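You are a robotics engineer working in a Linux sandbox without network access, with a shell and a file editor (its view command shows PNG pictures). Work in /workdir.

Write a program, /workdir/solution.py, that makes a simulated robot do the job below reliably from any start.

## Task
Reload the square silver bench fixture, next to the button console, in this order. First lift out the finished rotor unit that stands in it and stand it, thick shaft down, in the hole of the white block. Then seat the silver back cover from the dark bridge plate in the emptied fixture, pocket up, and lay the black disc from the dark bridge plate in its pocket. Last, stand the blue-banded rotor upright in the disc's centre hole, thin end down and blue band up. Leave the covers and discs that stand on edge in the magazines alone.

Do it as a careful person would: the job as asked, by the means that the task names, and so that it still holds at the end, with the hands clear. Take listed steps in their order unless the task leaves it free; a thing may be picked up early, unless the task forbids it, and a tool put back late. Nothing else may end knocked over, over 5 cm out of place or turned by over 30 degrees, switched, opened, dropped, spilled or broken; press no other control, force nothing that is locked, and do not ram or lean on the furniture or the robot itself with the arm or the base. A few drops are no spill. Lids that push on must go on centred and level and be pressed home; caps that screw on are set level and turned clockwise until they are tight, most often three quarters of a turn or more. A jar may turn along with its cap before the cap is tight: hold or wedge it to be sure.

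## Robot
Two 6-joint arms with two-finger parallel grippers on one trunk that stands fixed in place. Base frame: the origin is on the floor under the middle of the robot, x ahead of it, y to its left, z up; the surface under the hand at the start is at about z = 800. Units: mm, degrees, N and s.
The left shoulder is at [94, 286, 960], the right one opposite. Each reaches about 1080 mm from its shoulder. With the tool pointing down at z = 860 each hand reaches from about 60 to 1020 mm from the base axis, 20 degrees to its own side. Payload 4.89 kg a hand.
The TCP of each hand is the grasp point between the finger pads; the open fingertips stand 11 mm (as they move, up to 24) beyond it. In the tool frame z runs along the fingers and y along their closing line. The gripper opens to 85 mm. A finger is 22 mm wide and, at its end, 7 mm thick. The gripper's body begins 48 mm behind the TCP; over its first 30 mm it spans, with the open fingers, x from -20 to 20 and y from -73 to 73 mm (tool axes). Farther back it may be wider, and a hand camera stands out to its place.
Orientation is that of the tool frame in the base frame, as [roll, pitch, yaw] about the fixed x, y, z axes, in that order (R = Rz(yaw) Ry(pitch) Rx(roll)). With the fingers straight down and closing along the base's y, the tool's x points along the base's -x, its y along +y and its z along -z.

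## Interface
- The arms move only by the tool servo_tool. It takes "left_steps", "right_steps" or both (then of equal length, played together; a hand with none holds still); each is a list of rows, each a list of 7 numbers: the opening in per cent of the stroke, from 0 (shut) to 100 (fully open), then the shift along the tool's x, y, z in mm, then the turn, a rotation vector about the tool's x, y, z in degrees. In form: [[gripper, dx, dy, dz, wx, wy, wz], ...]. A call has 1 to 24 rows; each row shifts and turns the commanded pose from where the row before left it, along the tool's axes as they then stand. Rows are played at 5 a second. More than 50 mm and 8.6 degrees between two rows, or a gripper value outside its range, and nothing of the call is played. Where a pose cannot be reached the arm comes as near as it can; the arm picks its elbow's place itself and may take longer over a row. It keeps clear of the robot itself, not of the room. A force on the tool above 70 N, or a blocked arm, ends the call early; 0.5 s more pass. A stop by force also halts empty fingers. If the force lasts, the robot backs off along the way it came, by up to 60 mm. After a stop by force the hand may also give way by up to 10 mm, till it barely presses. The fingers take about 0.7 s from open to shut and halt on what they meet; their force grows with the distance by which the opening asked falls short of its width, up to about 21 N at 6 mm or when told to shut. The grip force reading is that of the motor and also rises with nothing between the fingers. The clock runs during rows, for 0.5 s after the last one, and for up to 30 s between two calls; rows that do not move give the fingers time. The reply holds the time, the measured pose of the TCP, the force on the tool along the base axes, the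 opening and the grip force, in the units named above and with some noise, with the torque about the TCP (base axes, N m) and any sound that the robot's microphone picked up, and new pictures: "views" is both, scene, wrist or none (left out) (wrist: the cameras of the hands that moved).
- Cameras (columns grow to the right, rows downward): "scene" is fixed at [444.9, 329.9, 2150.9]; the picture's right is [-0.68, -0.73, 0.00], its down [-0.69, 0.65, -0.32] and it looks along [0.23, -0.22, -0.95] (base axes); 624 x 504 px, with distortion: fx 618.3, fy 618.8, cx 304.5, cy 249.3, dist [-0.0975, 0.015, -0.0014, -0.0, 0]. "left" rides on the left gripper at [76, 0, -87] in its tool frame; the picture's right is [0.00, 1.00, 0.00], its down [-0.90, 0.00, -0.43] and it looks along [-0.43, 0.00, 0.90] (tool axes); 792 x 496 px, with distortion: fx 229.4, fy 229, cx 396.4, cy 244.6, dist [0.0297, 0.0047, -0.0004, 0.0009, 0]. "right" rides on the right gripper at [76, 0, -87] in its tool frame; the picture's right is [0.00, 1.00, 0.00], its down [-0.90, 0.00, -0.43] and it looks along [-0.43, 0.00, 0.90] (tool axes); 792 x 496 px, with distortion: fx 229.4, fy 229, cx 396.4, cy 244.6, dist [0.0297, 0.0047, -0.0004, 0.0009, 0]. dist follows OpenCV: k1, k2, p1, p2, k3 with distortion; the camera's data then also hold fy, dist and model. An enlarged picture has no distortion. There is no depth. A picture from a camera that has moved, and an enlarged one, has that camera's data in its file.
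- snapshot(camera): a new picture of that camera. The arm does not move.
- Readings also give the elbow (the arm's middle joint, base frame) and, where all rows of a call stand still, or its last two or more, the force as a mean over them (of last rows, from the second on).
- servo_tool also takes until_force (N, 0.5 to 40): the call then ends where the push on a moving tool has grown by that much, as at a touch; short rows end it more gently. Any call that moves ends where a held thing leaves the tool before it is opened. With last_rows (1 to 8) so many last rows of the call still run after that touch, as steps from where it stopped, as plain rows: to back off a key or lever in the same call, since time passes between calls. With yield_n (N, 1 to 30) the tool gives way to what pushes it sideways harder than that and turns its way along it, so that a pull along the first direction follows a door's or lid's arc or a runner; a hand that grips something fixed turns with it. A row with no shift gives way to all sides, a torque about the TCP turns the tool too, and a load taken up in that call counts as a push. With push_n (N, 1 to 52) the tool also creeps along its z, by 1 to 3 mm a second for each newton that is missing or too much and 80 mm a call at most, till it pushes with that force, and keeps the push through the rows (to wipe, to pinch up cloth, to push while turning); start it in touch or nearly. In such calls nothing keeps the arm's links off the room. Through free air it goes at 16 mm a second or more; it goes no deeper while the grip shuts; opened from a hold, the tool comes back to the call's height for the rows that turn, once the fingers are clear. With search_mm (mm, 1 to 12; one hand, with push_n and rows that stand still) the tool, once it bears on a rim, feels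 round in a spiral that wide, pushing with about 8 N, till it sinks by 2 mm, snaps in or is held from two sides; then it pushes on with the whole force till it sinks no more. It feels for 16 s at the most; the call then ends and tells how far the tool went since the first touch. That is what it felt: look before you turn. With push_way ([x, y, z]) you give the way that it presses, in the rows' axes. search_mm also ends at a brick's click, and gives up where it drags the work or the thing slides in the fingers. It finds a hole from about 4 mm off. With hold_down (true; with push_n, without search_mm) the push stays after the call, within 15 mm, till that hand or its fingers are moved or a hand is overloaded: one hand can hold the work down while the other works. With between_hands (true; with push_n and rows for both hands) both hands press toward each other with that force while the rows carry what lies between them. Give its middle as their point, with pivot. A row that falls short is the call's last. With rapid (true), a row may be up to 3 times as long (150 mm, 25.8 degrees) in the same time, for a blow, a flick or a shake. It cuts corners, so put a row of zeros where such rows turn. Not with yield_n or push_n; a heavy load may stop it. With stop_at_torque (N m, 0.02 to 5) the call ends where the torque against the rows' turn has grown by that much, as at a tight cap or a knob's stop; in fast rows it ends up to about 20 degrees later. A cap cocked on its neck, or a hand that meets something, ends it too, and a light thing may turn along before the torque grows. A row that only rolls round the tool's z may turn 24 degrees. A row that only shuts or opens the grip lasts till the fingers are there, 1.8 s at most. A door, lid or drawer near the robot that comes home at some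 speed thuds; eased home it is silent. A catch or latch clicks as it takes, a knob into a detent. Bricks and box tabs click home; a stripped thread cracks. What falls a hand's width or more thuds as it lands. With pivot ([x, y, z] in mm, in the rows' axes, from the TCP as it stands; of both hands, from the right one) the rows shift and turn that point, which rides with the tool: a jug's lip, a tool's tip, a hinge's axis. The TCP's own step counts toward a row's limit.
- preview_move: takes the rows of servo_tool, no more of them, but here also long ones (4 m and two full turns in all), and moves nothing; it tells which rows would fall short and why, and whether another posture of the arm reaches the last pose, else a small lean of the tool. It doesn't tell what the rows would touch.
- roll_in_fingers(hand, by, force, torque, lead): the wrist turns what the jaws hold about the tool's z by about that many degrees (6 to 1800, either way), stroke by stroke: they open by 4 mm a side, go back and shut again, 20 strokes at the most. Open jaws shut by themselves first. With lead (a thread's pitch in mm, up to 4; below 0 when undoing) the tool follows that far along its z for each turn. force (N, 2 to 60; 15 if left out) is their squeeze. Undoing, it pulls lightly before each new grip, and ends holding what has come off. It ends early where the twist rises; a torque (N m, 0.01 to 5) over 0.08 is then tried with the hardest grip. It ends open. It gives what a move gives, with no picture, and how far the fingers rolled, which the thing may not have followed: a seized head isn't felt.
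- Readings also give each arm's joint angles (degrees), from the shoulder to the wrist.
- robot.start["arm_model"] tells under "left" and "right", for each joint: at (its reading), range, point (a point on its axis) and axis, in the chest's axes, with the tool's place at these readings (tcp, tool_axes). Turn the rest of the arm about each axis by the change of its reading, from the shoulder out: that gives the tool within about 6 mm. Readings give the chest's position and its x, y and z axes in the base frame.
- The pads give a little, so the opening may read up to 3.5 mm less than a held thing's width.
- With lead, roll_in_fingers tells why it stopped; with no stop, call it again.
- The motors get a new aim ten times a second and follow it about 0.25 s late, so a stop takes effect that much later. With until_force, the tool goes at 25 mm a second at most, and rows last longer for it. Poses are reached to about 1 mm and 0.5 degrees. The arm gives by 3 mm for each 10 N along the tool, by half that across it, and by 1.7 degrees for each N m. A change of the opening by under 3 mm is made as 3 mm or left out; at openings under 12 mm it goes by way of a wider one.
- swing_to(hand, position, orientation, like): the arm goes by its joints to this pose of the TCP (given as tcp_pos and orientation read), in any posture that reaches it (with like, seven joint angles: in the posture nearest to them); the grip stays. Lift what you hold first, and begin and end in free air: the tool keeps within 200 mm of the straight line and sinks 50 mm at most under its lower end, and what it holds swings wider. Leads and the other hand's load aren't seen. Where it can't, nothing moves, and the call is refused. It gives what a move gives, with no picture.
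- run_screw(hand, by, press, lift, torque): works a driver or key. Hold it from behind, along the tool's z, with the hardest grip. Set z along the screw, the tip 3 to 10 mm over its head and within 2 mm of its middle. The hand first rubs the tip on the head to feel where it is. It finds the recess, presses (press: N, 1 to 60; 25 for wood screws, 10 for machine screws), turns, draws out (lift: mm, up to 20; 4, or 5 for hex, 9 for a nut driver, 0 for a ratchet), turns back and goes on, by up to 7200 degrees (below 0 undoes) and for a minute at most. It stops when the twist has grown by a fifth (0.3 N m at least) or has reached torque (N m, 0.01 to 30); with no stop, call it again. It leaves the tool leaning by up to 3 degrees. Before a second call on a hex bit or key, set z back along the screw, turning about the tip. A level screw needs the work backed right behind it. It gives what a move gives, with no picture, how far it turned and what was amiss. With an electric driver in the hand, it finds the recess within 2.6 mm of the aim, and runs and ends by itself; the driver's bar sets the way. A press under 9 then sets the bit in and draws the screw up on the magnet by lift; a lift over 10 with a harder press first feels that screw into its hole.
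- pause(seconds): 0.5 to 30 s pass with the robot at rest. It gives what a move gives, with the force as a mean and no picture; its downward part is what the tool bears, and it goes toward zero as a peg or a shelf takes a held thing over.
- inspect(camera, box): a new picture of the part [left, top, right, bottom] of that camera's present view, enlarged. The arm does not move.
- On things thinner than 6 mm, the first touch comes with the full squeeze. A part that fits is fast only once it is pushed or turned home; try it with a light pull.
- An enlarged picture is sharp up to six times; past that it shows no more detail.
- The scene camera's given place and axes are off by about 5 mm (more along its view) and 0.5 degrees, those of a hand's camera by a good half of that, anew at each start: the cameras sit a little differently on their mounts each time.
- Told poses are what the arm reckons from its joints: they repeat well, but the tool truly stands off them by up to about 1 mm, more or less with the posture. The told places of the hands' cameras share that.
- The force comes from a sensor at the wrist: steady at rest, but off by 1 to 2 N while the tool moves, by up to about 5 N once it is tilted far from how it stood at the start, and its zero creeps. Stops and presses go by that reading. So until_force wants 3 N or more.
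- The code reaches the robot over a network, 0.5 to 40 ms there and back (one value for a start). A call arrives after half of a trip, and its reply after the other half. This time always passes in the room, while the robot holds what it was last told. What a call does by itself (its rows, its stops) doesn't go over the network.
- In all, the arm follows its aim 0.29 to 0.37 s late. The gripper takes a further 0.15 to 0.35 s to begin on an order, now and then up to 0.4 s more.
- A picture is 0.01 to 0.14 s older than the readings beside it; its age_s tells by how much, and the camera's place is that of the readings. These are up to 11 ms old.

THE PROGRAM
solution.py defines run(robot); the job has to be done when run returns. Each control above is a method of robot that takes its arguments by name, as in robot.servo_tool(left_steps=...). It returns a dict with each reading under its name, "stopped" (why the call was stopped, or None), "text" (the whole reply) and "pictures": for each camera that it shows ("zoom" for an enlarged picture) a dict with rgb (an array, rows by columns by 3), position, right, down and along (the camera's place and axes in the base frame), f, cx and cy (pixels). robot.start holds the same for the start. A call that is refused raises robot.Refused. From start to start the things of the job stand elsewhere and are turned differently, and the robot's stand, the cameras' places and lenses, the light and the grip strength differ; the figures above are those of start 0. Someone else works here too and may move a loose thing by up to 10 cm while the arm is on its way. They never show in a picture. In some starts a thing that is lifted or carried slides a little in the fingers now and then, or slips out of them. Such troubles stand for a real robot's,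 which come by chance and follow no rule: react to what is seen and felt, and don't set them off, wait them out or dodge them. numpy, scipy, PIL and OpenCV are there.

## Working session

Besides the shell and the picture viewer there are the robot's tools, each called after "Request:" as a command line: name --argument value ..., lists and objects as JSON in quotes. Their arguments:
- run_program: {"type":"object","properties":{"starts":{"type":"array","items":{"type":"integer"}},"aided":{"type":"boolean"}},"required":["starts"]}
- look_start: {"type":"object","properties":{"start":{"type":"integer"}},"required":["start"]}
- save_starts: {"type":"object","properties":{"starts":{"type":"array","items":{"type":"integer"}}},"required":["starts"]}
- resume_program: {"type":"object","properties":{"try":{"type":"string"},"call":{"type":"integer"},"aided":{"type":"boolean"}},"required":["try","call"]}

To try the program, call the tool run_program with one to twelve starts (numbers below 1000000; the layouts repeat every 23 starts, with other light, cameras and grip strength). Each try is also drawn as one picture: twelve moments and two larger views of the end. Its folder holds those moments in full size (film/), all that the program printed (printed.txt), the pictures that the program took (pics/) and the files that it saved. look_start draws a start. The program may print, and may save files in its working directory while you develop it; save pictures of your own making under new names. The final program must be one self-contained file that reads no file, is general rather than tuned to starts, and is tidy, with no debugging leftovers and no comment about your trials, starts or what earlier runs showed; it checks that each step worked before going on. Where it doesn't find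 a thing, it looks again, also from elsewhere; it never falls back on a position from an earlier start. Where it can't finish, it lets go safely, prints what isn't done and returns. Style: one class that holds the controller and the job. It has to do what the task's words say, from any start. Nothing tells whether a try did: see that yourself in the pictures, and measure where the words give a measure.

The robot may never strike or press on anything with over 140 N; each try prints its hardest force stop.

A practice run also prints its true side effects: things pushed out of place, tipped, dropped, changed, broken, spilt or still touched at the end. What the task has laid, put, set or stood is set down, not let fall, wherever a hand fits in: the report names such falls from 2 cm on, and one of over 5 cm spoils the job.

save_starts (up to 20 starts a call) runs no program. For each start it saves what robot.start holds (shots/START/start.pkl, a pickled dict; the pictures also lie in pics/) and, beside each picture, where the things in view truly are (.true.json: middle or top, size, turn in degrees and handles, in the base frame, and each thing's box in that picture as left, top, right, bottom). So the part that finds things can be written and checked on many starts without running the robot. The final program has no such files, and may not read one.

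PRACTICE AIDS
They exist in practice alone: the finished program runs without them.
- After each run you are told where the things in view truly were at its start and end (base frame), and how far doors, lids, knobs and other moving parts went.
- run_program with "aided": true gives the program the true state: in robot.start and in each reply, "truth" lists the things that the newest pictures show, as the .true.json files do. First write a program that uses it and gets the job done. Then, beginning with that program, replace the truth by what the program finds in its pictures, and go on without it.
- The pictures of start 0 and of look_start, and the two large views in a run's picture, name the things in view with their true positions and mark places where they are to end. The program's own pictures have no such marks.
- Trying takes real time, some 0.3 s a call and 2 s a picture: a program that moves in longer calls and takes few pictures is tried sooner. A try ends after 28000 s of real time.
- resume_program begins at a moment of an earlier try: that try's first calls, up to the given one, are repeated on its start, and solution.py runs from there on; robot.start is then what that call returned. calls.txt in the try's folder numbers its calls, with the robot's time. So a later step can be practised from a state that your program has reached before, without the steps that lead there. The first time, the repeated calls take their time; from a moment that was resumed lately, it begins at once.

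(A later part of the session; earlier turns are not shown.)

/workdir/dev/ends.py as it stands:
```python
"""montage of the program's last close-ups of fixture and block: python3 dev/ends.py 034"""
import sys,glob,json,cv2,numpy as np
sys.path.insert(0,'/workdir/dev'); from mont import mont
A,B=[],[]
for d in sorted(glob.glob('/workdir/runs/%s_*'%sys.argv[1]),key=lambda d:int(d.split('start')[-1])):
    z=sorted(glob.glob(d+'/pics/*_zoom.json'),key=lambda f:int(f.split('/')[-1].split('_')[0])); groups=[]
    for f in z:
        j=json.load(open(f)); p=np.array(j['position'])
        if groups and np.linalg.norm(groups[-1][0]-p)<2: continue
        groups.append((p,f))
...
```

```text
truly, at the end (base frame, mm): pressed rotor unit middle [1058.0, -288.0, 892.0], turned -98.0 degrees; unit stand well top [1057.0, -288.0, 812.0], turned 2.0 degrees; back cover middle [550.0, 25.0, 832.0], turned -90.0 degrees; bench fixture nest top [550.0, 25.0, 820.0], turned -90.0 degrees; inertia disc middle [551.0, 25.0, 837.0], turned -171.0 degrees; back cover pocket top [550.0, 25.0, 833.0], turned -102.0 degrees; blue banded rotor middle [551.0, 25.0, 898.0], turned -9.0 degrees; inertia disc bore top [551.0, 25.0, 818.0], turned 177.0 degrees; red emergency stop middle [565.0, -355.0, 858.0], slid to 0.0 (shut 0.0, open 8.0); green rack middle [545.0, -540.0, 811.0], turned -90.0 degrees; press power switch middle [526.0, -300.0, 844.0], turned to 90.0 degrees (shut 0.0, open 90.0); counter reset button middle [522.0, -250.0, 839.0], slid to -0.0 (shut 0.0, open 4.0); press button middle [522.0, -200.0, 839.0], slid to -0.0 (shut 0.0, open 4.0); back button middle [522.0, -150.0, 839.0], slid to -0.0 (shut 0.0, open 4.0); rotor middle [552.0, 810.0, 884.0], turned -16.0 degrees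; red reject tray middle [560.0, -760.0, 815.0], turned -90.0 degrees
truly, parts that move: press button slides from 0 (shut) to 4 (open) mm: -0 at the start, -0 to -0 on the way, -0 at the end; back button slides from 0 (shut) to 4 (open) mm: -0 at the start, -0 to -0 on the way, -0 at the end; counter reset button slides from 0 (shut) to 4 (open) mm: -0 at the start, -0 to -0 on the way, -0 at the end; index button slides from 0 (shut) to 4 (open) mm: -0 at the start, -0 to -0 on the way, -0 at the end; press power switch turns from 0 (shut) to 90 (open) degrees: 90 at the start, 90 to 90 on the way, 90 at the end; back cover of the pressed unit turns from 0 (shut) to 360 (open) degrees: 0 at the start, -0.1 to 0 on the way, -0.1 at the end; red emergency stop slides from 0 (shut) to 8 (open) mm: 0 at the start, 0 to 0 on the way, 0 at the end; turntable turns from 0 (shut) to 360 (open) degrees: -0 at the start, -0 to -0 on the way, -0 at the end
Done: the unit stands in the block; cover, disc and rotor are in the fixture.

start 76: the program ran to its end; ended at 801 s after 585 calls; force stops 0; side effects: none; picture: runs/037_start76/film.png
truly, at the start (base frame, mm): pressed rotor unit middle [550.0, 75.0, 884.0], turned -90.0 degrees; unit stand well top [962.0, -270.0, 812.0], turned 60.0 degrees; back cover middle [1033.0, 180.0, 818.0], turned 3.0 degrees; bench fixture nest top [550.0, 75.0, 820.0], turned -90.0 degrees; inertia disc middle [923.0, 222.0, 810.0], turned -147.0 degrees; back cover pocket top [1033.0, 180.0, 819.0], turned -9.0 degrees; blue banded rotor middle [950.0, -120.0, 826.0], turned -90.0 degrees; inertia disc bore top [923.0, 222.0, 791.0], turned -159.0 degrees; back cover of the pressed unit middle [550.0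, 75.0, 947.0], turned to 0.0 degrees (shut 0.0, open 360.0); red emergency stop middle [565.0, -305.0, 858.0], slid to 0.0 (shut 0.0, open 8.0); press power switch middle [526.0, -250.0, 844.0], turned to 90.0 degrees (shut 0.0, open 90.0); counter reset button middle [522.0, -200.0, 839.0], slid to -0.0 (shut 0.0, open 4.0); press button middle [522.0, -150.0, 839.0], slid to -0.0 (shut 0.0, open 4.0); back button middle [522.0, -100.0, 839.0], slid to -0.0 (shut 0.0, open 4.0); index button middle [522.0, -50.0, 839.0], slid to -0.0 (shut 0.0, open 4.0); white unit stand middle [962.0, -270.0, 840.0], turned 60.0 degrees
truly, at the end (base frame, mm): pressed rotor unit middle [961.0, -270.0, 892.0], turned -30.0 degrees; back cover middle [551.0, 75.0, 832.0], turned 0.0 degrees; bench fixture nest top [550.0, 75.0, 820.0], turned -90.0 degrees; inertia disc middle [551.0, 75.0, 837.0], turned -159.0 degrees; back cover pocket top [551.0, 75.0, 833.0], turned -12.0 degrees; blue banded rotor middle [551.0, 75.0, 898.0], turned 60.0 degrees; inertia disc bore top [551.0, 75.0, 818.0], turned -171.0 degrees; green rack middle [545.0, -490.0, 811.0], turned -90.0 degrees; red emergency stop middle [565.0, -305.0, 858.0], slid to 0.0 (shut 0.0, open 8.0); press power switch middle [526.0, -250.0, 844.0], turned to 90.0 degrees (shut 0.0, open 90.0); counter reset button middle [522.0, -200.0, 839.0], slid to -0.0 (shut 0.0, open 4.0); red reject tray middle [560.0, -710.0, 815.0], turned -90.0 degrees; press button middle [522.0, -150.0, 839.0], slid to -0.0 (shut 0.0, open 4.0); grey rag middle [340.0, -761.0, 801.0], its own corners [[238.0, -686.0, 801.0], [239.0, -690.0, 803.0], [440.0, -690.0, 802.0], [439.0, -689.0, 801.0]], 52% lying open
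truly, parts that move: back cover of the pressed unit turns from 0 (shut) to 360 (open) degrees: 0 at the start, 0 to 207.9 on the way, 207.9 at the end; red emergency stop slides from 0 (shut) to 8 (open) mm: 0 at the start, 0 to 0 on the way, 0 at the end; press power switch turns from 0 (shut) to 90 (open) degrees: 90 at the start, 90 to 90 on the way, 90 at the end; counter reset button slides from 0 (shut) to 4 (open) mm: -0 at the start, -0 to -0 on the way, -0 at the end; press button slides from 0 (shut) to 4 (open) mm: -0 at the start, -0 to -0 on the way, -0 at the end; back button slides from 0 (shut) to 4 (open) mm: -0 at the start, -0 to -0 on the way, -0 at the end; index button slides from 0 (shut) to 4 (open) mm: -0 at the start, -0 to -0 on the way, -0 at the end
unit: it slipped out of the fingers; trying again
unit: the grip missed; trying again
cover: it slipped out of the fingers; trying again
disc: it slipped out of the fingers; trying again
rotor: it slipped out of the fingers; trying again
rotor: it slipped out of the fingers; trying again
Done: the unit stands in the block; cover, disc and rotor are in the fixture.

start 77: the program ran to its end; ended at 429 s after 341 calls; force stops 0; side effects: none; picture: runs/037_start77/film.png
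truly, at the start (base frame, mm): pressed rotor unit middle [550.0, 125.0, 884.0], turned -90.0 degrees; unit stand well top [1035.0, -217.0, 812.0], turned 116.0 degrees; back cover middle [1055.0, 240.0, 818.0], turned -53.0 degrees; bench fixture nest top [550.0, 125.0, 820.0], turned -90.0 degrees; inertia disc middle [893.0, 85.0, 810.0], turned -25.0 degrees; back cover pocket top [1055.0, 240.0, 819.0], turned -65.0 degrees; blue banded rotor middle [950.0, -70.0, 826.0], turned -90.0 degrees; inertia disc bore top [893.0, 85.0, 791.0], turned -37.0 degrees; back cover of the pressed unit middle [550.0, 125.0, 947.0], turned to 0.0 degrees (shut 0.0, open 360.0); red emergency stop middle [565.0, -255.0, 858.0], slid to 0.0 (shut 0.0, open 8.0); press power switch middle [526.0, -200.0, 844.0], turned to 90.0 degrees (shut 0.0, open 90.0); counter reset button middle [522.0, -150.0, 839.0], slid to -0.0 (shut 0.0, open 4.0); press button middle [522.0, -100.0, 839.0], slid to -0.0 (shut 0.0, open 4.0); back button middle [522.0, -50.0, 839.0], slid to -0.0 (shut 0.0, open 4.0); index button middle [522.0, 0.0, 839.0], slid to -0.0 (shut 0.0, open 4.0); green rack middle [545.0, -440.0, 811.0], turned -90.0 degrees
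truly, at the end (base frame, mm): pressed rotor unit middle [1035.0, -217.0, 892.0], turned -90.0 degrees; unit stand well top [1035.0, -217.0, 812.0], turned 116.0 degrees; back cover middle [550.0, 125.0, 832.0], turned -89.0 degrees; bench fixture nest top [550.0, 125.0, 820.0], turned -90.0 degrees; inertia disc middle [550.0, 125.0, 837.0], turned -29.0 degrees; back cover pocket top [550.0, 125.0, 833.0], turned -101.0 degrees; blue banded rotor middle [550.0, 125.0, 898.0], turned -8.0 degrees; inertia disc bore top [550.0, 125.0, 818.0], turned -41.0 degrees; green rack middle [545.0, -440.0, 811.0], turned -90.0 degrees; red emergency stop middle [565.0, -255.0, 858.0], slid to 0.0 (shut 0.0, open 8.0); red reject tray middle [560.0, -660.0, 815.0], turned -90.0 degrees; press power switch middle [526.0, -200.0, 844.0], turned to 90.0 degrees (shut 0.0, open 90.0); grey rag middle [340.0, -711.0, 801.0], its own corners [[238.0, -636.0, 801.0], [239.0, -640.0, 803.0], [440.0, -640.0, 802.0], [439.0, -639.0, 801.0]], 52% lying open; counter reset button middle [522.0, -150.0, 839.0], slid to -0.0 (shut 0.0, open 4.0)
truly, parts that move: back cover of the pressed unit turns from 0 (shut) to 360 (open) degrees: 0 at the start, 0 to 0 on the way, -0 at the end; red emergency stop slides from 0 (shut) to 8 (open) mm: 0 at the start, 0 to 0 on the way, 0 at the end; press power switch turns from 0 (shut) to 90 (open) degrees: 90 at the start, 90 to 90 on the way, 90 at the end; counter reset button slides from 0 (shut) to 4 (open) mm: -0 at the start, -0 to -0 on the way, -0 at the end; press button slides from 0 (shut) to 4 (open) mm: -0 at the start, -0 to -0 on the way, -0 at the end; back button slides from 0 (shut) to 4 (open) mm: -0 at the start, -0 to -0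 on the way, -0 at the end; index button slides from 0 (shut) to 4 (open) mm: -0 at the start, -0 to -0 on the way, -0 at the end
cover: it slipped out of the fingers; trying again
disc: the grip missed; trying again
Done: the unit stands in the block; cover, disc and rotor are in the fixture.

start 78: the program ran to its end; ended at 335 s after 254 calls; force stops 0; side effects: none; picture: runs/037_start78/film.png
truly, at the start (base frame, mm): pressed rotor unit middle [600.0, 75.0, 884.0], turned -90.0 degrees; unit stand well top [927.0, -294.0, 812.0], turned 111.0 degrees; back cover middle [1020.0, 56.0, 818.0], turned -108.0 degrees; bench fixture nest top [600.0, 75.0, 820.0], turned -90.0 degrees; inertia disc middle [873.0, 243.0, 810.0], turned 108.0 degrees; back cover pocket top [1020.0, 56.0, 819.0], turned -120.0 degrees; blue banded rotor middle [1000.0, -120.0, 826.0], turned -90.0 degrees; inertia disc bore top [873.0, 243.0, 791.0], turned 96.0 degrees; back cover of the pressed unit middle [600.0, 75.0, 947.0], turned to 0.0 degrees (shut 0.0, open 360.0); press power switch middle [576.0, -250.0, 844.0], turned to 90.0 degrees (shut 0.0, open 90.0); counter reset button middle [572.0, -200.0, 839.0], slid to -0.0 (shut 0.0, open 4.0); red emergency stop middle [615.0, -305.0, 858.0], slid to 0.0 (shut 0.0, open 8.0); press button middle [572.0, -150.0, 839.0], slid to -0.0 (shut 0.0, open 4.0); back button middle [572.0, -100.0, 839.0], slid to -0.0 (shut 0.0, open 4.0); index button middle [572.0, -50.0, 839.0], slid to -0.0 (shut 0.0, open 4.0); green rack middle [595.0, -490.0, 811.0], turned -90.0 degrees
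truly, at the end (base frame, mm): pressed rotor unit middle [927.0, -294.0, 892.0], turned -62.0 degrees; unit stand well top [927.0, -294.0, 812.0], turned 111.0 degrees; back cover middle [600.0, 74.0, 832.0], turned -91.0 degrees; bench fixture nest top [600.0, 75.0, 820.0], turned -90.0 degrees; inertia disc middle [600.0, 74.0, 837.0], turned 109.0 degrees; back cover pocket top [600.0, 74.0, 833.0], turned -103.0 degrees; blue banded rotor middle [600.0, 74.0, 898.0], turned -9.0 degrees; inertia disc bore top [600.0, 74.0, 818.0], turned 97.0 degrees; green rack middle [595.0, -490.0, 811.0], turned -90.0 degrees; red emergency stop middle [615.0, -305.0, 858.0], slid to 0.0 (shut 0.0, open 8.0); press power switch middle [576.0, -250.0, 844.0], turned to 90.0 degrees (shut 0.0, open 90.0); counter reset button middle [572.0, -200.0, 839.0], slid to -0.0 (shut 0.0, open 4.0); grey rag middle [390.0, -761.0, 801.0], its own corners [[288.0, -686.0, 801.0], [289.0, -690.0, 803.0], [490.0, -690.0, 802.0], [489.0, -689.0, 801.0]], 52% lying open; red reject tray middle [610.0, -710.0, 815.0], turned -90.0 degrees; press button middle [572.0, -150.0, 839.0], slid to -0.0 (shut 0.0, open 4.0)
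truly, parts that move: back cover of the pressed unit turns from 0 (shut) to 360 (open) degrees: 0 at the start, -2.7 to 0 on the way, -2.6 at the end; press power switch turns from 0 (shut) to 90 (open) degrees: 90 at the start, 90 to 90 on the way, 90 at the end; counter reset button slides from 0 (shut) to 4 (open) mm: -0 at the start, -0 to -0 on the way, -0 at the end; red emergency stop slides from 0 (shut) to 8 (open) mm: 0 at the start, 0 to 0 on the way, 0 at the end; press button slides from 0 (shut) to 4 (open) mm: -0 at the start, -0 to -0 on the way, -0 at the end; back button slides from 0 (shut) to 4 (open) mm: -0 at the start, -0 to -0 on the way, -0 at the end; index button slides from 0 (shut) to 4 (open) mm: -0 at the start, -0 to -0 on the way, -0 at the end
Done: the unit stands in the block; cover, disc and rotor are in the fixture.

start 79: the program ran to its end; ended at 1061 s after 657 calls; force stops 0; side effects: none; picture: runs/037_start79/film.png
truly, at the start (base frame, mm): pressed rotor unit middle [550.0, 125.0, 884.0], turned -90.0 degrees; unit stand well top [954.0, -241.0, 812.0], turned 98.0 degrees; back cover middle [845.0, 105.0, 818.0], turned 20.0 degrees; bench fixture nest top [550.0, 125.0, 820.0], turned -90.0 degrees; inertia disc middle [858.0, 285.0, 810.0], turned 42.0 degrees; back cover pocket top [845.0, 105.0, 819.0], turned 8.0 degrees; blue banded rotor middle [950.0, -70.0, 826.0], turned -90.0 degrees; inertia disc bore top [858.0, 285.0, 791.0], turned 30.0 degrees; counter reset button middle [522.0, -150.0, 839.0], slid to -0.0 (shut 0.0, open 4.0); press button middle [522.0, -100.0, 839.0], slid to -0.0 (shut 0.0, open 4.0); press power switch middle [526.0, -200.0, 844.0], turned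 to 90.0 degrees (shut 0.0, open 90.0); red emergency stop middle [565.0, -255.0, 858.0], slid to 0.0 (shut 0.0, open 8.0); back button middle [522.0, -50.0, 839.0], slid to -0.0 (shut 0.0, open 4.0); index button middle [522.0, 0.0, 839.0], slid to -0.0 (shut 0.0, open 4.0); back cover of the pressed unit middle [550.0, 125.0, 947.0], turned to 0.0 degrees (shut 0.0, open 360.0); green rack middle [545.0, -440.0, 811.0], turned -90.0 degrees
truly, at the end (base frame, mm): pressed rotor unit middle [954.0, -240.0, 892.0], turned -89.0 degrees; unit stand well top [954.0, -241.0, 812.0], turned 98.0 degrees; back cover middle [550.0, 125.0, 832.0], turned 0.0 degrees; bench fixture nest top [550.0, 125.0, 820.0], turned -90.0 degrees; inertia disc middle [549.0, 125.0, 837.0], turned 43.0 degrees; back cover pocket top [550.0, 125.0, 833.0], turned -12.0 degrees; blue banded rotor middle [549.0, 126.0, 898.0], turned -9.0 degrees; inertia disc bore top [549.0, 125.0, 818.0], turned 31.0 degrees; green rack middle [545.0, -440.0, 811.0], turned -90.0 degrees; red emergency stop middle [565.0, -255.0, 858.0], slid to 0.0 (shut 0.0, open 8.0); red reject tray middle [560.0, -660.0, 815.0], turned -90.0 degrees; press power switch middle [526.0, -200.0, 844.0], turned to 90.0 degrees (shut 0.0, open 90.0); grey rag middle [340.0, -711.0, 801.0], its own corners [[238.0, -636.0, 801.0], [239.0, -640.0, 803.0], [440.0, -640.0, 802.0], [439.0, -639.0, 801.0]], 52% lying open; counter reset button middle [522.0, -150.0, 839.0], slid to -0.0 (shut 0.0, open 4.0)
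truly, parts that move: counter reset button slides from 0 (shut) to 4 (open) mm: -0 at the start, -0 to -0 on the way, -0 at the end; press button slides from 0 (shut) to 4 (open) mm: -0 at the start, -0 to -0 on the way, -0 at the end; press power switch turns from 0 (shut) to 90 (open) degrees: 90 at the start, 90 to 90 on the way, 90 at the end; red emergency stop slides from 0 (shut) to 8 (open) mm: 0 at the start, 0 to 0 on the way, 0 at the end; back button slides from 0 (shut) to 4 (open) mm: -0 at the start, -0 to -0 on the way, -0 at the end; index button slides from 0 (shut) to 4 (open) mm: -0 at the start, -0 to -0 on the way, -0 at the end; back cover of the pressed unit turns from 0 (shut) to 360 (open) degrees: 0 at the start, 0 to 270.4 on the way, 268.1 at the end
unit: it slipped out of the fingers; trying again
unit: it slipped out of the fingers; trying again
unit: it slipped out of the fingers; trying again
unit: it slipped out of the fingers; trying again
unit: it slipped out of the fingers; trying again
Done: the unit stands in the block; cover, disc and rotor are in the fixture.

start 80: the program ran to its end; ended at 407 s after 324 calls; force stops 0; side effects: none; picture: runs/037_start80/film.png
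truly, at the start (base frame, mm): pressed rotor unit middle [600.0, 125.0, 884.0], turned -90.0 degrees; unit stand well top [1048.0, -221.0, 812.0], turned -71.0 degrees; back cover middle [980.0, 82.0, 818.0], turned 131.0 degrees; bench fixture nest top [600.0, 125.0, 820.0], turned -90.0 degrees; inertia disc middle [881.0, 242.0, 810.0], turned 133.0 degrees; back cover pocket top [980.0, 82.0, 819.0], turned 119.0 degrees; blue banded rotor middle [1000.0, -70.0, 826.0], turned -90.0 degrees; inertia disc bore top [881.0, 242.0, 791.0], turned 121.0 degrees; red emergency stop middle [615.0, -255.0, 858.0], slid to 0.0 (shut 0.0, open 8.0); press power switch middle [576.0, -200.0, 844.0], turned to 90.0 degrees (shut 0.0, open 90.0); counter reset button middle [572.0, -150.0, 839.0], slid to -0.0 (shut 0.0, open 4.0); back cover of the pressed unit middle [600.0, 125.0, 947.0], turned to 0.0 degrees (shut 0.0, open 360.0); press button middle [572.0, -100.0, 839.0], slid to -0.0 (shut 0.0, open 4.0); back button middle [572.0, -50.0, 839.0], slid to -0.0 (shut 0.0, open 4.0); index button middle [572.0, 0.0, 839.0], slid to -0.0 (shut 0.0, open 4.0); green rack middle [595.0, -440.0, 811.0], turned -90.0 degrees
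truly, at the end (base frame, mm): pressed rotor unit middle [1048.0, -220.0, 892.0], turned -95.0 degrees; unit stand well top [1048.0, -221.0, 812.0], turned -71.0 degrees; back cover middle [601.0, 125.0, 832.0], turned -180.0 degrees; bench fixture nest top [600.0, 125.0, 820.0], turned -90.0 degrees; inertia disc middle [601.0, 125.0, 837.0], turned 138.0 degrees; back cover pocket top [601.0, 125.0, 833.0], turned 168.0 degrees; blue banded rotor middle [601.0, 125.0, 898.0], turned -138.0 degrees; inertia disc bore top [601.0, 125.0, 818.0], turned 126.0 degrees; green rack middle [595.0, -440.0, 811.0], turned -90.0 degrees; red emergency stop middle [615.0, -255.0, 858.0], slid to 0.0 (shut 0.0, open 8.0); grey rag middle [390.0, -711.0, 801.0], its own corners [[288.0, -636.0, 801.0], [289.0, -640.0, 803.0], [490.0, -640.0, 802.0], [489.0, -639.0, 801.0]], 52% lying open; red reject tray middle [610.0, -660.0, 815.0], turned -90.0 degrees; press power switch middle [576.0, -200.0, 844.0], turned to 90.0 degrees (shut 0.0, open 90.0); counter reset button middle [572.0, -150.0, 839.0], slid to -0.0 (shut 0.0, open 4.0)
truly, parts that move: red emergency stop slides from 0 (shut) to 8 (open) mm: 0 at the start, 0 to 0 on the way, 0 at the end; press power switch turns from 0 (shut) to 90 (open) degrees: 90 at the start, 90 to 90 on the way, 90 at the end; counter reset button slides from 0 (shut) to 4 (open) mm: -0 at the start, -0 to -0 on the way, -0 at the end; back cover of the pressed unit turns from 0 (shut) to 360 (open) degrees: 0 at the start, 0 to 1.3 on the way, 1.3 at the end; press button slides from 0 (shut) to 4 (open) mm: -0 at the start, -0 to -0 on the way, -0 at the end; back button slides from 0 (shut) to 4 (open) mm: -0 at the start, -0 to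 -0 on the way, -0 at the end; index button slides from 0 (shut) to 4 (open) mm: -0 at the start, -0 to -0 on the way, -0 at the end
disc: it slipped out of the fingers; trying again
rotor: it slipped out of the fingers; trying again
Done: the unit stands in the block; cover, disc and rotor are in the fixture.
```

```bash
cd /workdir && md5sum solution.py src.py && wc -l solution.py && python3 dev/ends.py 037 && ls -la pics/m.png
```

```text
0f6924e4a774a281b69f690d611b73f5  solution.py
0f6924e4a774a281b69f690d611b73f5  src.py
1301 solution.py
-rw-r--r-- 1 agent agent 1286393 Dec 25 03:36 pics/m.png
```

```bash
cd /workdir && cat solution.py | head -400
```

```text
"""Reload the bench fixture: unit into the white block, then cover, disc and rotor into the fixture.

Things are located by fitting models of their edges to enlarged pictures: roughly from the scene
camera, then exactly from a hand's camera. What a hand holds is measured again before it is set in,
and a step counts only once the thing is seen in its seat.

Poses are 4 x 4 frames in mm. A thing's frame has its origin at the end that finishes lowest, and z
along its axis.
"""
import itertools

import cv2
import numpy as np
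from numpy.linalg import inv, norm
from scipy.ndimage import map_coordinates
from scipy.spatial import cKDTree
from scipy.spatial.transform import Rotation

UP = np.array([0., 0., 1.])
FINGERS_DOWN = np.diag([-1., 1., -1., 1.])
SIDE = {'left': 1, 'right': -1}
BENCH, PLATE = 800., 806.


def frame(point=(0, 0, 0), yaw=0., pitch=0., roll=0.):
    pose = np.eye(4)
    pose[:3, :3] = Rotation.from_euler('ZYX', [yaw, pitch, roll], degrees=True).as_matrix()
    pose[:3, 3] = point
    return pose


def tool(point, heading=0., tilt=0., lean=0.):
    """A tool pose whose fingers are tilted from straight down toward the heading."""
    return frame(point, heading, -tilt, lean) @ FINGERS_DOWN


def tool_angles(pose):
    return Rotation.from_matrix((pose @ FINGERS_DOWN)[:3, :3]).as_euler('ZYX', degrees=True) * [1, -1, 1]


def apply(pose, points):
    return np.asarray(points, float) @ pose[:3, :3].T + pose[:3, 3]


def shifted(pose, shift):
    pose = pose.copy()
    pose[:3, 3] += shift
    return pose


def backed(pose, distance):
    return shifted(pose, -distance * pose[:3, 2])


def turned(pose, point, degrees):
    """The pose after a turn about a point, given as a rotation vector."""
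    turn = np.eye(4)
    turn[:3, :3] = Rotation.from_rotvec(degrees, degrees=True).as_matrix()
    return shifted(turn @ shifted(pose, -point), point)


def direction(vector):
    return np.degrees(np.arctan2(vector[1], vector[0]))


def slant(pose):
    return np.degrees(np.arccos(np.clip(pose[2, 2], -1, 1)))


def lies(pose):
    return 45 < slant(pose) < 135


def wrapped(degrees):
    return (degrees + 180) % 360 - 180


def grid(step, *spans):
    """Shifts about zero that fill the (low, high) spans."""
    axes = [step * np.arange(np.ceil(low / step), np.floor(high / step) + 1) for low, high in spans]
    return np.stack(np.meshgrid(*axes), -1).reshape(-1, 3)


def fingertip(gap):
    """How far the fingertips stand beyond the TCP."""
    return min(23., np.sqrt(57.1 ** 2 - (gap / 2 - 4.9) ** 2) - 33)


# An edge is a list of samples: point, tangent, and whether its left side is known to be the brighter.
def line(start, end, sign=0, step=2.5):
    span = np.subtract(end, start)
    count = max(1, round(norm(span) / step))
    tangent = span / norm(span) * (sign or 1)
    return np.array([[*(start + span * (i + .5) / count), *tangent, abs(sign)] for i in range(count)])


def ring(radius, z, sign=0, x=0, y=0):
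    angles = np.linspace(0, 2 * np.pi, int(12 + 1.8 * radius), endpoint=False)
    way = sign or 1
    return np.array([[x + radius * c, y + radius * s, z, -way * s, way * c, 0, abs(sign)]
                     for c, s in zip(np.cos(angles), np.sin(angles))])


def fourfold(*edges):
    edge = np.vstack(edges)
    turns = [frame(yaw=yaw) for yaw in (0, 90, 180, 270)]
    return np.vstack([np.c_[apply(turn, edge[:, :3]), apply(turn, edge[:, 3:6]), edge[:, 6]] for turn in turns])


def octagon(foot, top, a=39.5, b=26.5):
    rims = [line((a, -b, z), (a, b, z)) for z in (foot, top)] + [line((a, b, z), (b, a, z)) for z in (foot, top)]
    return fourfold(*rims, line((a, b, foot), (a, b, top)), line((b, a, foot), (b, a, top)))


def bearing(z):
    return np.vstack([ring(6.8, z, -1), ring(9.1, z, 1), ring(11.9, z, -1)])


def pads(gap):
    """The edges of both finger pads in the tool frame."""
    end, root, edges = fingertip(gap) - 2.2, fingertip(gap) - 36.35, []
    for side in (-1, 1):
        face, inner, outer = (side * (gap / 2 + depth) for depth in (.3, 1.7, 7.05))
        edges += [line((11.4, inner, end - 1), (11.4, inner, root), side, 1.5),
                  line((11.4, outer, root), (11.4, outer, end - 6), side, 1.5),
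                  line((-10.6, face, end - 3), (-10.6, face, root), 0, 1.5)]
        edges += [line((x, inner, z), (x, outer, z), 0, .6) for x, z in ((11.4, end), (11.4, root), (7.25, root))]
    return np.vstack(edges)


def solid(foot, top, radius=1e4, half=(1e4, 1e4), middle=(0, 0), bore=-1e4):
    """What an upright cylinder and an upright box have in common, less a bore."""
    return *middle, *half, radius, bore, foot, top


def hand_solids(gap):
    end = fingertip(gap)
    return ([solid(end - 38, end, half=(11.5, 7.3), middle=(0, side * (gap / 2 + 7))) for side in (-1, 1)]
            + [solid(-100, end - 36, half=(19, 22), middle=(0, side * (gap / 2 + 23))) for side in (-1, 1)]
            + [solid(-200, -57, half=(20, 45)), solid(-200, -85, 38)])


def hand_spheres(gap):
    """Spheres (x, y, z, radius) that cover the hand and its camera; the first 16 are on the fingers."""
    end, y = fingertip(gap), gap / 2
    fingers = [(11, y, end, 0), (11, y + 7, end, 0), (11, y + 13, end - 5, 0), (11, y + 13, end - 25, 0)]
    links = [(10, y + 24, end - 50, 8), (10, y / 2 + 43, -60, 8), (10, 62, -80, 10)]
    spheres = [(i * a, j * b, z, r) for a, b, z, r in fingers + links for i in (-1, 1) for j in (-1, 1)]
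    spheres += [(x, j * 14, z, 4) for x, z in ((75, -117), (102, -105), (92, -84), (64, -95)) for j in (-1, 1)]
    spheres += [(0, 0, -68, 20), (-44, 0, -95, 18), (-44, 0, -112, 18)] + [(0, 0, z, 40) for z in (-125, -160, -200)]
    return np.array(spheres, float)


# The unit's cap spins freely, so in a hand the unit is known by its round part alone, the 'spindle'.
SPINDLE_SOLIDS = [solid(0, 56, 9.4), solid(56, 62, 11), solid(62.2, 123.8, 19.6), solid(128.5, 131.5, 37.3)]
SPINDLE_EDGES = [ring(radius, z) for radius, z in (
    (9, 0), (11, 55.8), (19.7, 62), (19.8, 64.4), (19.8, 93), (19.8, 121.6), (19.6, 123.9), (37.4, 128.5))]
SPINDLE_BARRELS = [(9.5, 1, 56), (19.8, 63, 123)]
SOLIDS = {
    'block': [solid(0, 67.1, half=(55, 55), bore=13.4)],
    'fixture': [solid(0, 19.8, half=(56, 56), bore=14)]
               + [solid(20, 27.4, half=(4.8, 20), middle=(x, 0)) for x in (-48, 48)]
               + [solid(20, 27.4, half=(20, 4.8), middle=(0, y)) for y in (-48, 48)],
    'cover': [solid(0, 12.8, 46.5, (39.4, 39.4), bore=6.8), solid(12.8, 21, 46.5, (39.4, 39.4), bore=32),
              solid(21, 23.2, 37.2, bore=32)],
    'disc': [solid(.5, 8.8, 29.7, bore=7.6)],
    'rotor': [solid(0, 2, 4.5), solid(1.8, 24, 6), solid(24, 30, 8.4), solid(30, 36, 12), solid(36.2, 97.8, 19.6),
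              solid(98, 104, 10.9), solid(104, 159.7, 9.4)],
    'unit': SPINDLE_SOLIDS + [solid(131.5, 152, 46.5, (39.4, 39.4))],
    'spindle': SPINDLE_SOLIDS + [solid(131.5, 152, 47)],
    'hub': [],
}
EDGES = {name: np.vstack(edges) for name, edges in {
    'block': [ring(13.4, 67.1, -1),
              fourfold(line((55.3, -55.3, 67.7), (55.3, 55.3, 67.7), 1, 4),
                       line((55.3, -55.3, 0), (55.3, 55.3, 0), 0, 4), line((55.3, 55.3, 0), (55.3, 55.3, 68), 0, 4))],
    'fixture': [ring(14.8, 19.8),
                fourfold(line((56.1, -56, 19.8), (56.1, 56, 19.8)), line((56, -56, .5), (56, 56, .5)),
                         line((43.2, -18, 27.3), (43.2, 18, 27.3)), line((52.9, -18, 27.8), (52.9, 18, 27.8)),
                         ring(2, 20.3, -1, 48, 48), ring(1.5, 27.6, -1, 48, 0))],
    'cover': [octagon(0, 21), ring(37.3, 24), ring(32, 23.1), bearing(12.8), ring(13.9, 12.8)],
    'disc': [ring(29.8, 8.6, -1), ring(30, .5, -1), ring(9.1, 8.9, 1), ring(7.7, 8.9, -1)],
    'hub': [ring(9.1, 8.9, 1), ring(7.7, 8.9, -1)],
    'rotor': [ring(radius, z) for radius, z in (
        (4.5, 0), (6.1, 1.8), (8.4, 24), (12, 30), (19.3, 36), (19.7, 38.3), (19.8, 67), (19.6, 98), (10.9, 104.2),
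        (9.5, 108.4), (9.5, 118.4), (9.4, 159.7))],
    'unit': SPINDLE_EDGES + [octagon(131.5, 152.5)],
    'spindle': SPINDLE_EDGES,
}.items()}
BARRELS = {'rotor': [(6, 1.5, 24), (19.8, 37, 97), (9.5, 104, 159)], 'disc': [(30, .6, 8.4)],
           'unit': SPINDLE_BARRELS, 'spindle': SPINDLE_BARRELS}
BLUE_BAND = (0, 0, 113)
SIZE = {'block': (78, 68), 'fixture': (79, 28), 'cover': (48, 24), 'disc': (30, 9), 'rotor': (20, 160),
        'unit': (48, 160)}
LEAST_MATCH = {'block': .5, 'fixture': .35, 'cover': .4, 'disc': .45, 'rotor': .27, 'unit': .38,
               'spindle': .26, 'hub': .62, 'pads': .4}
SHAFTS = ('unit', 'rotor')
LYING = {'unit': (77, 27), 'rotor': (90, 20)}   # slant, and height of the middle over the surface
RESTING_SLANTS = {'unit': [0, 77, 168], 'rotor': [90]}
LEANING_SLANTS = {'unit': [30, 45, 60, 92, 107, 122], 'rotor': [50, 70, 110, 130], 'cover': [15, 30, 45],
                  'disc': [20, 40, 60, 80]}

# The station in the fixture's frame: console, stop button, rack and tray, indexing machine, and spare rotors.
FURNITURE = [solid(0, 52, half=(66, 162), middle=(0, -258)), solid(0, 80, half=(32, 32), middle=(12, -380)),
             solid(0, 32, half=(85, 210), middle=(5, -660)), solid(0, 500, half=(320, 330), middle=(800, 650)),
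             solid(0, 500, half=(320, 300), middle=(640, 720)), solid(0, 200, half=(200, 150), middle=(0, 900))]
PLATE_EDGE, CLEAR_STRIP = 250, 160
WORK_AREA = (-200, 560), (-560, 400)
ROLLING_AREA = (-200, 560), (-560, 720)

# Each step: what centres the thing; its foot's height in that; the depth of the way in; from how far over
# the seat it may be let go; the push that ends the way in; its width; and the opening to take it with.
STEPS = {
    'unit': dict(base='block', seat=6, depth=62, slack=14, push=10, width=39.5, opening=64),
    'cover': dict(base='fixture', seat=20, depth=8, slack=5, push=6, width=80, opening=85),
    'disc': dict(base='cover', seat=13, depth=11, slack=15, push=4, width=60, opening=76),
    'rotor': dict(base='cover', seat=-2, depth=26, slack=8, push=12, width=39.5, opening=55),
}
UNDER = {'unit': ['block'], 'cover': ['fixture'], 'disc': ['cover', 'fixture'], 'rotor': ['disc', 'cover', 'fixture']}


class FixtureReloader:
    """A RuntimeError ends one attempt at a step; a LookupError ends the job."""

    def __init__(self, robot):
        self.robot = robot
        self.reading = robot.start
        self.lens = robot.start['pictures']
        self.shoulder = {hand: np.add(robot.start['chest position'], robot.start['arm_model'][hand]['point'][0])
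                         for hand in SIDE}
        self.mount = {}
        for camera, view in self.lens.items():
            pose = np.vstack([np.c_[view['right'], view['down'], view['along'], view['position']], [0, 0, 0, 1]])
            self.mount[camera] = inv(self.tcp(camera)) @ pose if camera in SIDE else pose
        self.opening = {hand: 85. for hand in SIDE}
        self.at = {}        # where the things that no hand holds were last seen
        self.held = None    # hand, name, and the thing's pose in the tool frame
        self.pictures = {}  # those taken since the last move
        self.backdrop = None

    # The job

    def run(self):
        left = list(STEPS)
        try:
            self.get_ready()
            while left:
                self.bring(left[0])
                left.pop(0)
            left = ['unit']
            self.bring('unit')
            print('Done: the unit stands in the block; cover, disc and rotor are in the fixture.')
        except (LookupError, RuntimeError, self.robot.Refused) as trouble:
            print(f'Not done ({trouble}): ' + ', '.join(f'{name} into {UNDER[name][0]}' for name in left))
        self.finish()

    def get_ready(self):
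        for hand in SIDE:
            self.park(hand)
            self.calibrate(hand)
        seen_from_above = self.find('unit')
        self.at['fixture'] = frame([*self.at['unit'][:2, 3], BENCH])
        self.survey('fixture')
        error = (self.at['fixture'] - self.at['unit'])[:3, 3] + 4 * UP
        if seen_from_above:
            self.mount['scene'] = shifted(self.mount['scene'], error)
        self.at['unit'] = shifted(self.at['unit'], error)
        for name in ('block', 'rotor', 'cover', 'disc'):
            self.find(name)
        self.backdrop = self.overview()

    def bring(self, name):
        """Works on one step until the thing is seen in its seat."""
        base, below = STEPS[name]['base'], UNDER[name][0]
        troubled = False
        for _ in range(20):
            try:
                if troubled:
                    self.set_aside()
                    self.halt(name)
                    self.review(name)
                elif base not in STEPS and not self.seated(name):
                    self.survey(base)
                hand = self.survey(name, troubled)
                if self.in_base(name):
                    self.look(hand, base)
                    if base in STEPS and not self.seated(base):
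                        self.bring(base)
                        continue
                    if self.seated(name):
                        self.at[name] = self.seat(name) if name in SHAFTS else self.at[name]
                        return
                elif troubled:
                    (self.bring if below in STEPS else self.survey)(below)
                troubled = False
                self.move(name)
            except (RuntimeError, self.robot.Refused) as trouble:
                print(f'{name}: {trouble}; trying again')
                troubled = True
        raise LookupError(f'the {name} would not go in')

    def move(self, name):
        """Takes the thing to its seat or, where no grip allows that, to where it can be taken anew."""
        plan = self.plan(name, self.at[name], self.seats(name), True)
        if plan:
            self.pick(name, *plan[1:])
            self.insert()
        elif name == 'disc' and self.in_base(name):
            self.centre_disc()
        else:
            rests = self.rests(name)
            plan = self.plan(name, self.at[name], rests, False)
            if plan:
                self.pick(name, *plan[1:])
                self.lay_down(rests)
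            else:
                self.drag(name)

    def halt(self, name):
        """Lets a dropped thing come to rest, and stands the shut fingers in its way if it keeps rolling round."""
        for attempt in range(12):
            before = self.overview()
            self.reading = self.robot.pause(seconds=1)
            poses = [tool([*spot[:2], self.surface(spot) + 4 + fingertip(0)], heading)
                     for spot, _ in self.changes(before) for heading in range(0, 360, 30)]
            if not poses:
                return
            options = self.easiest(poses, 130, self.obstacles([name]), 0)
            if options and attempt % 3 == 2:
                hand, pose = options[0]
                self.opening[hand] = 0
                self.travel(hand, backed(pose, 130))
                self.follow(hand, pose, 5, until_force=8)
                self.reading = self.robot.pause(seconds=30)
                self.go(hand, backed(pose, 130), 5)

    def review(self, name):
        """Looks again for the loose things that may have been moved, other than the one in work."""
        for other in ('block', 'rotor', 'cover', 'disc'):
            if other != name and not self.seated(other):
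                self.find(other)

    def finish(self):
        for action in (self.set_aside, self.put_down_here, lambda: self.park('left'), lambda: self.park('right')):
            try:
                action()
            except (LookupError, RuntimeError, self.robot.Refused) as trouble:
                print(f'While clearing the hands: {trouble}')

    def seat(self, name):
        base = self.at[STEPS[name]['base']]
        return frame(base[:3, 3] + STEPS[name]['seat'] * UP, direction(base[:, 0]))

    def in_base(self, name):
        return name in STEPS and norm(self.at[name][:2, 3] - self.seat(name)[:2, 3]) < 25

    def seated(self, name):
        if not self.in_base(name):
            return False
        error = self.at[name][:3, 3] - self.seat(name)[:3, 3]
        aside, high, tilt = {'unit': (18, 6, 10), 'cover': (5, 3, 3), 'disc': (4, 3, 3), 'rotor': (7, 4, 7)}[name]
        return norm(error[:2]) < aside and abs(error[2]) < high and slant(self.at[name]) < tilt

    # Taking and setting down

    def pick(self, name, hand, grip):
        """Goes in front of the thing, measures it once more, takes it and lifts it clear."""
        step, standoff = STEPS[name], self.standoff(name, self.at[name])
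        self.opening[hand] = step['opening']
        before = self.at[name]
        self.travel(hand, backed(before @ grip, standoff))
        if not self.look(hand, name, exact=True):
            raise RuntimeError('it has been moved')
        spin = direction((inv(before) @ self.at[name])[:, 0]) if name in SHAFTS else 0
        pose = self.at[name] @ frame(yaw=-spin) @ grip
        self.settle(hand, backed(pose, standoff))
        if not self.follow(hand, pose, 5, until_force=8):
            self.settle(hand, pose)
        elif norm(self.tcp(hand)[:3, 3] - pose[:3, 3]) > 8:
            self.follow(hand, backed(pose, standoff), 10)
            raise RuntimeError('the fingers met something')
        self.fingers(hand, 0)
        self.held = hand, name, inv(self.tcp(hand)) @ self.at.pop(name)
        planned = self.middle(name, self.held_pose())
        if (abs(self.gap(hand) - step['width']) > 5 or not self.check_hold()
                or norm(self.middle(name, self.held_pose()) - planned) > 10):
            self.release()
            raise RuntimeError('the grip missed')
        lifts = [self.within_reach(hand, shifted(self.tcp(hand), rise * UP)) for rise in range(25, 135, 10)]
        rooms = [self.room(hand, lift, self.obstacles(), self.gap(hand), self.held) for lift in lifts]
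        free = (lift for lift, room, above in zip(lifts, rooms, rooms[1:]) if room > (8 if above < room + 2 else 22))
        self.go(hand, next(free, lifts[-1]), 8)

    def insert(self):
        hand, name, _ = self.held
        step = STEPS[name]
        base, high, low = step['base'], step['depth'] + 35, step['depth'] + 7
        if name == 'unit':
            self.leave_console()
        for nudge in (0, 0, 1.5, -1.5, 0, 3, -3):
```

View /workdir/pics/m.png

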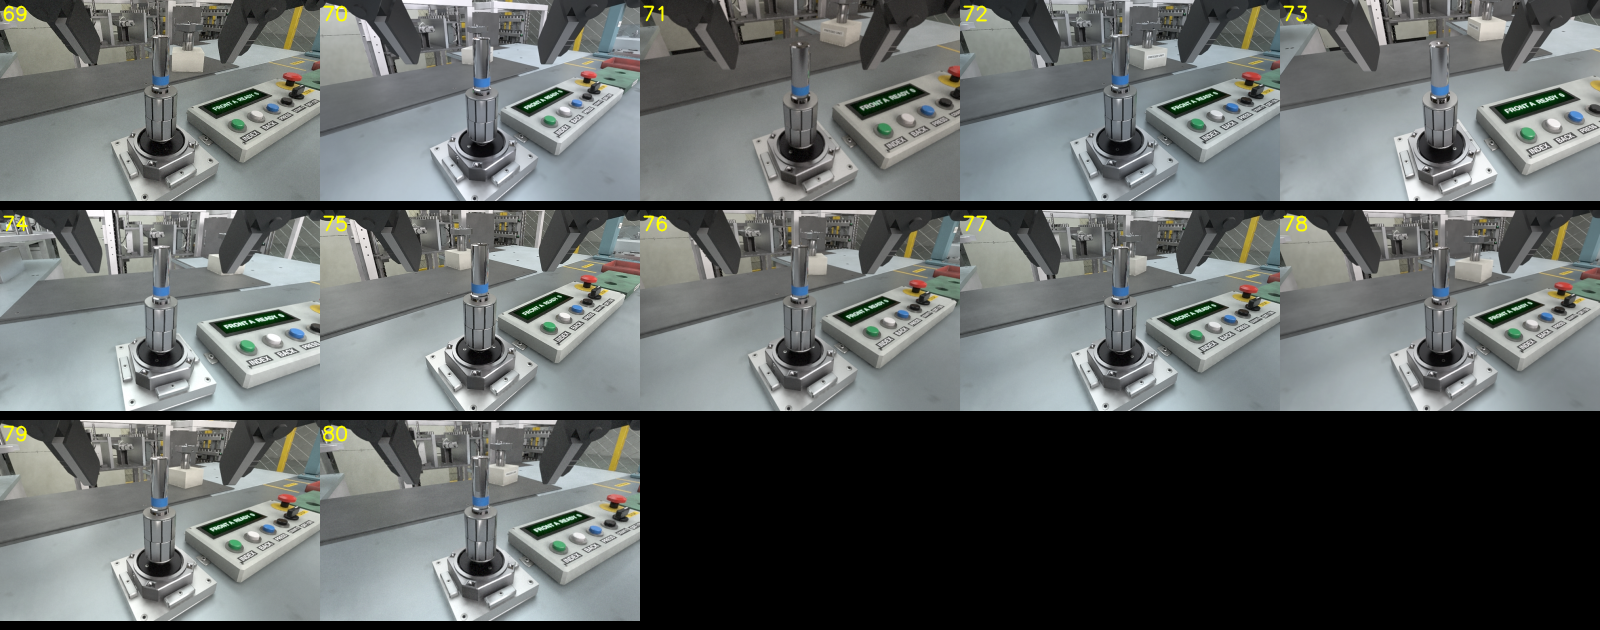

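```bash
cd /workdir && cat dev/ends.py; ls -d tries/* 2>/dev/null | tail -30; ls
```

```text
"""montage of the program's last close-ups of fixture and block: python3 dev/ends.py 034"""
import sys,glob,json,cv2,numpy as np
sys.path.insert(0,'/workdir/dev'); from mont import mont
A,B=[],[]
for d in sorted(glob.glob('/workdir/runs/%s_*'%sys.argv[1]),key=lambda d:int(d.split('start')[-1])):
    z=sorted(glob.glob(d+'/pics/*_zoom.json'),key=lambda f:int(f.split('/')[-1].split('_')[0])); groups=[]
    for f in z:
        j=json.load(open(f)); p=np.array(j['position'])
        if groups and np.linalg.norm(groups[-1][0]-p)<2: continue
        groups.append((p,f))
    for L,g in ((A,groups[-2]),(B,groups[-1])):
        im=(255*(cv2.rotate(cv2.imread(g[1].replace(".json",".png")),cv2.ROTATE_180)/255.)**.75).astype(np.uint8); cv2.putText(im,d.split('start')[-1],(5,50),0,1.6,(0,255,255),3); L.append(im)
mont('/workdir/pics/m.png',A,5,320,210)
__pycache__
dev
mk.sh
pics
runs
shots
solution.py
src.py
start0
tab.py
```

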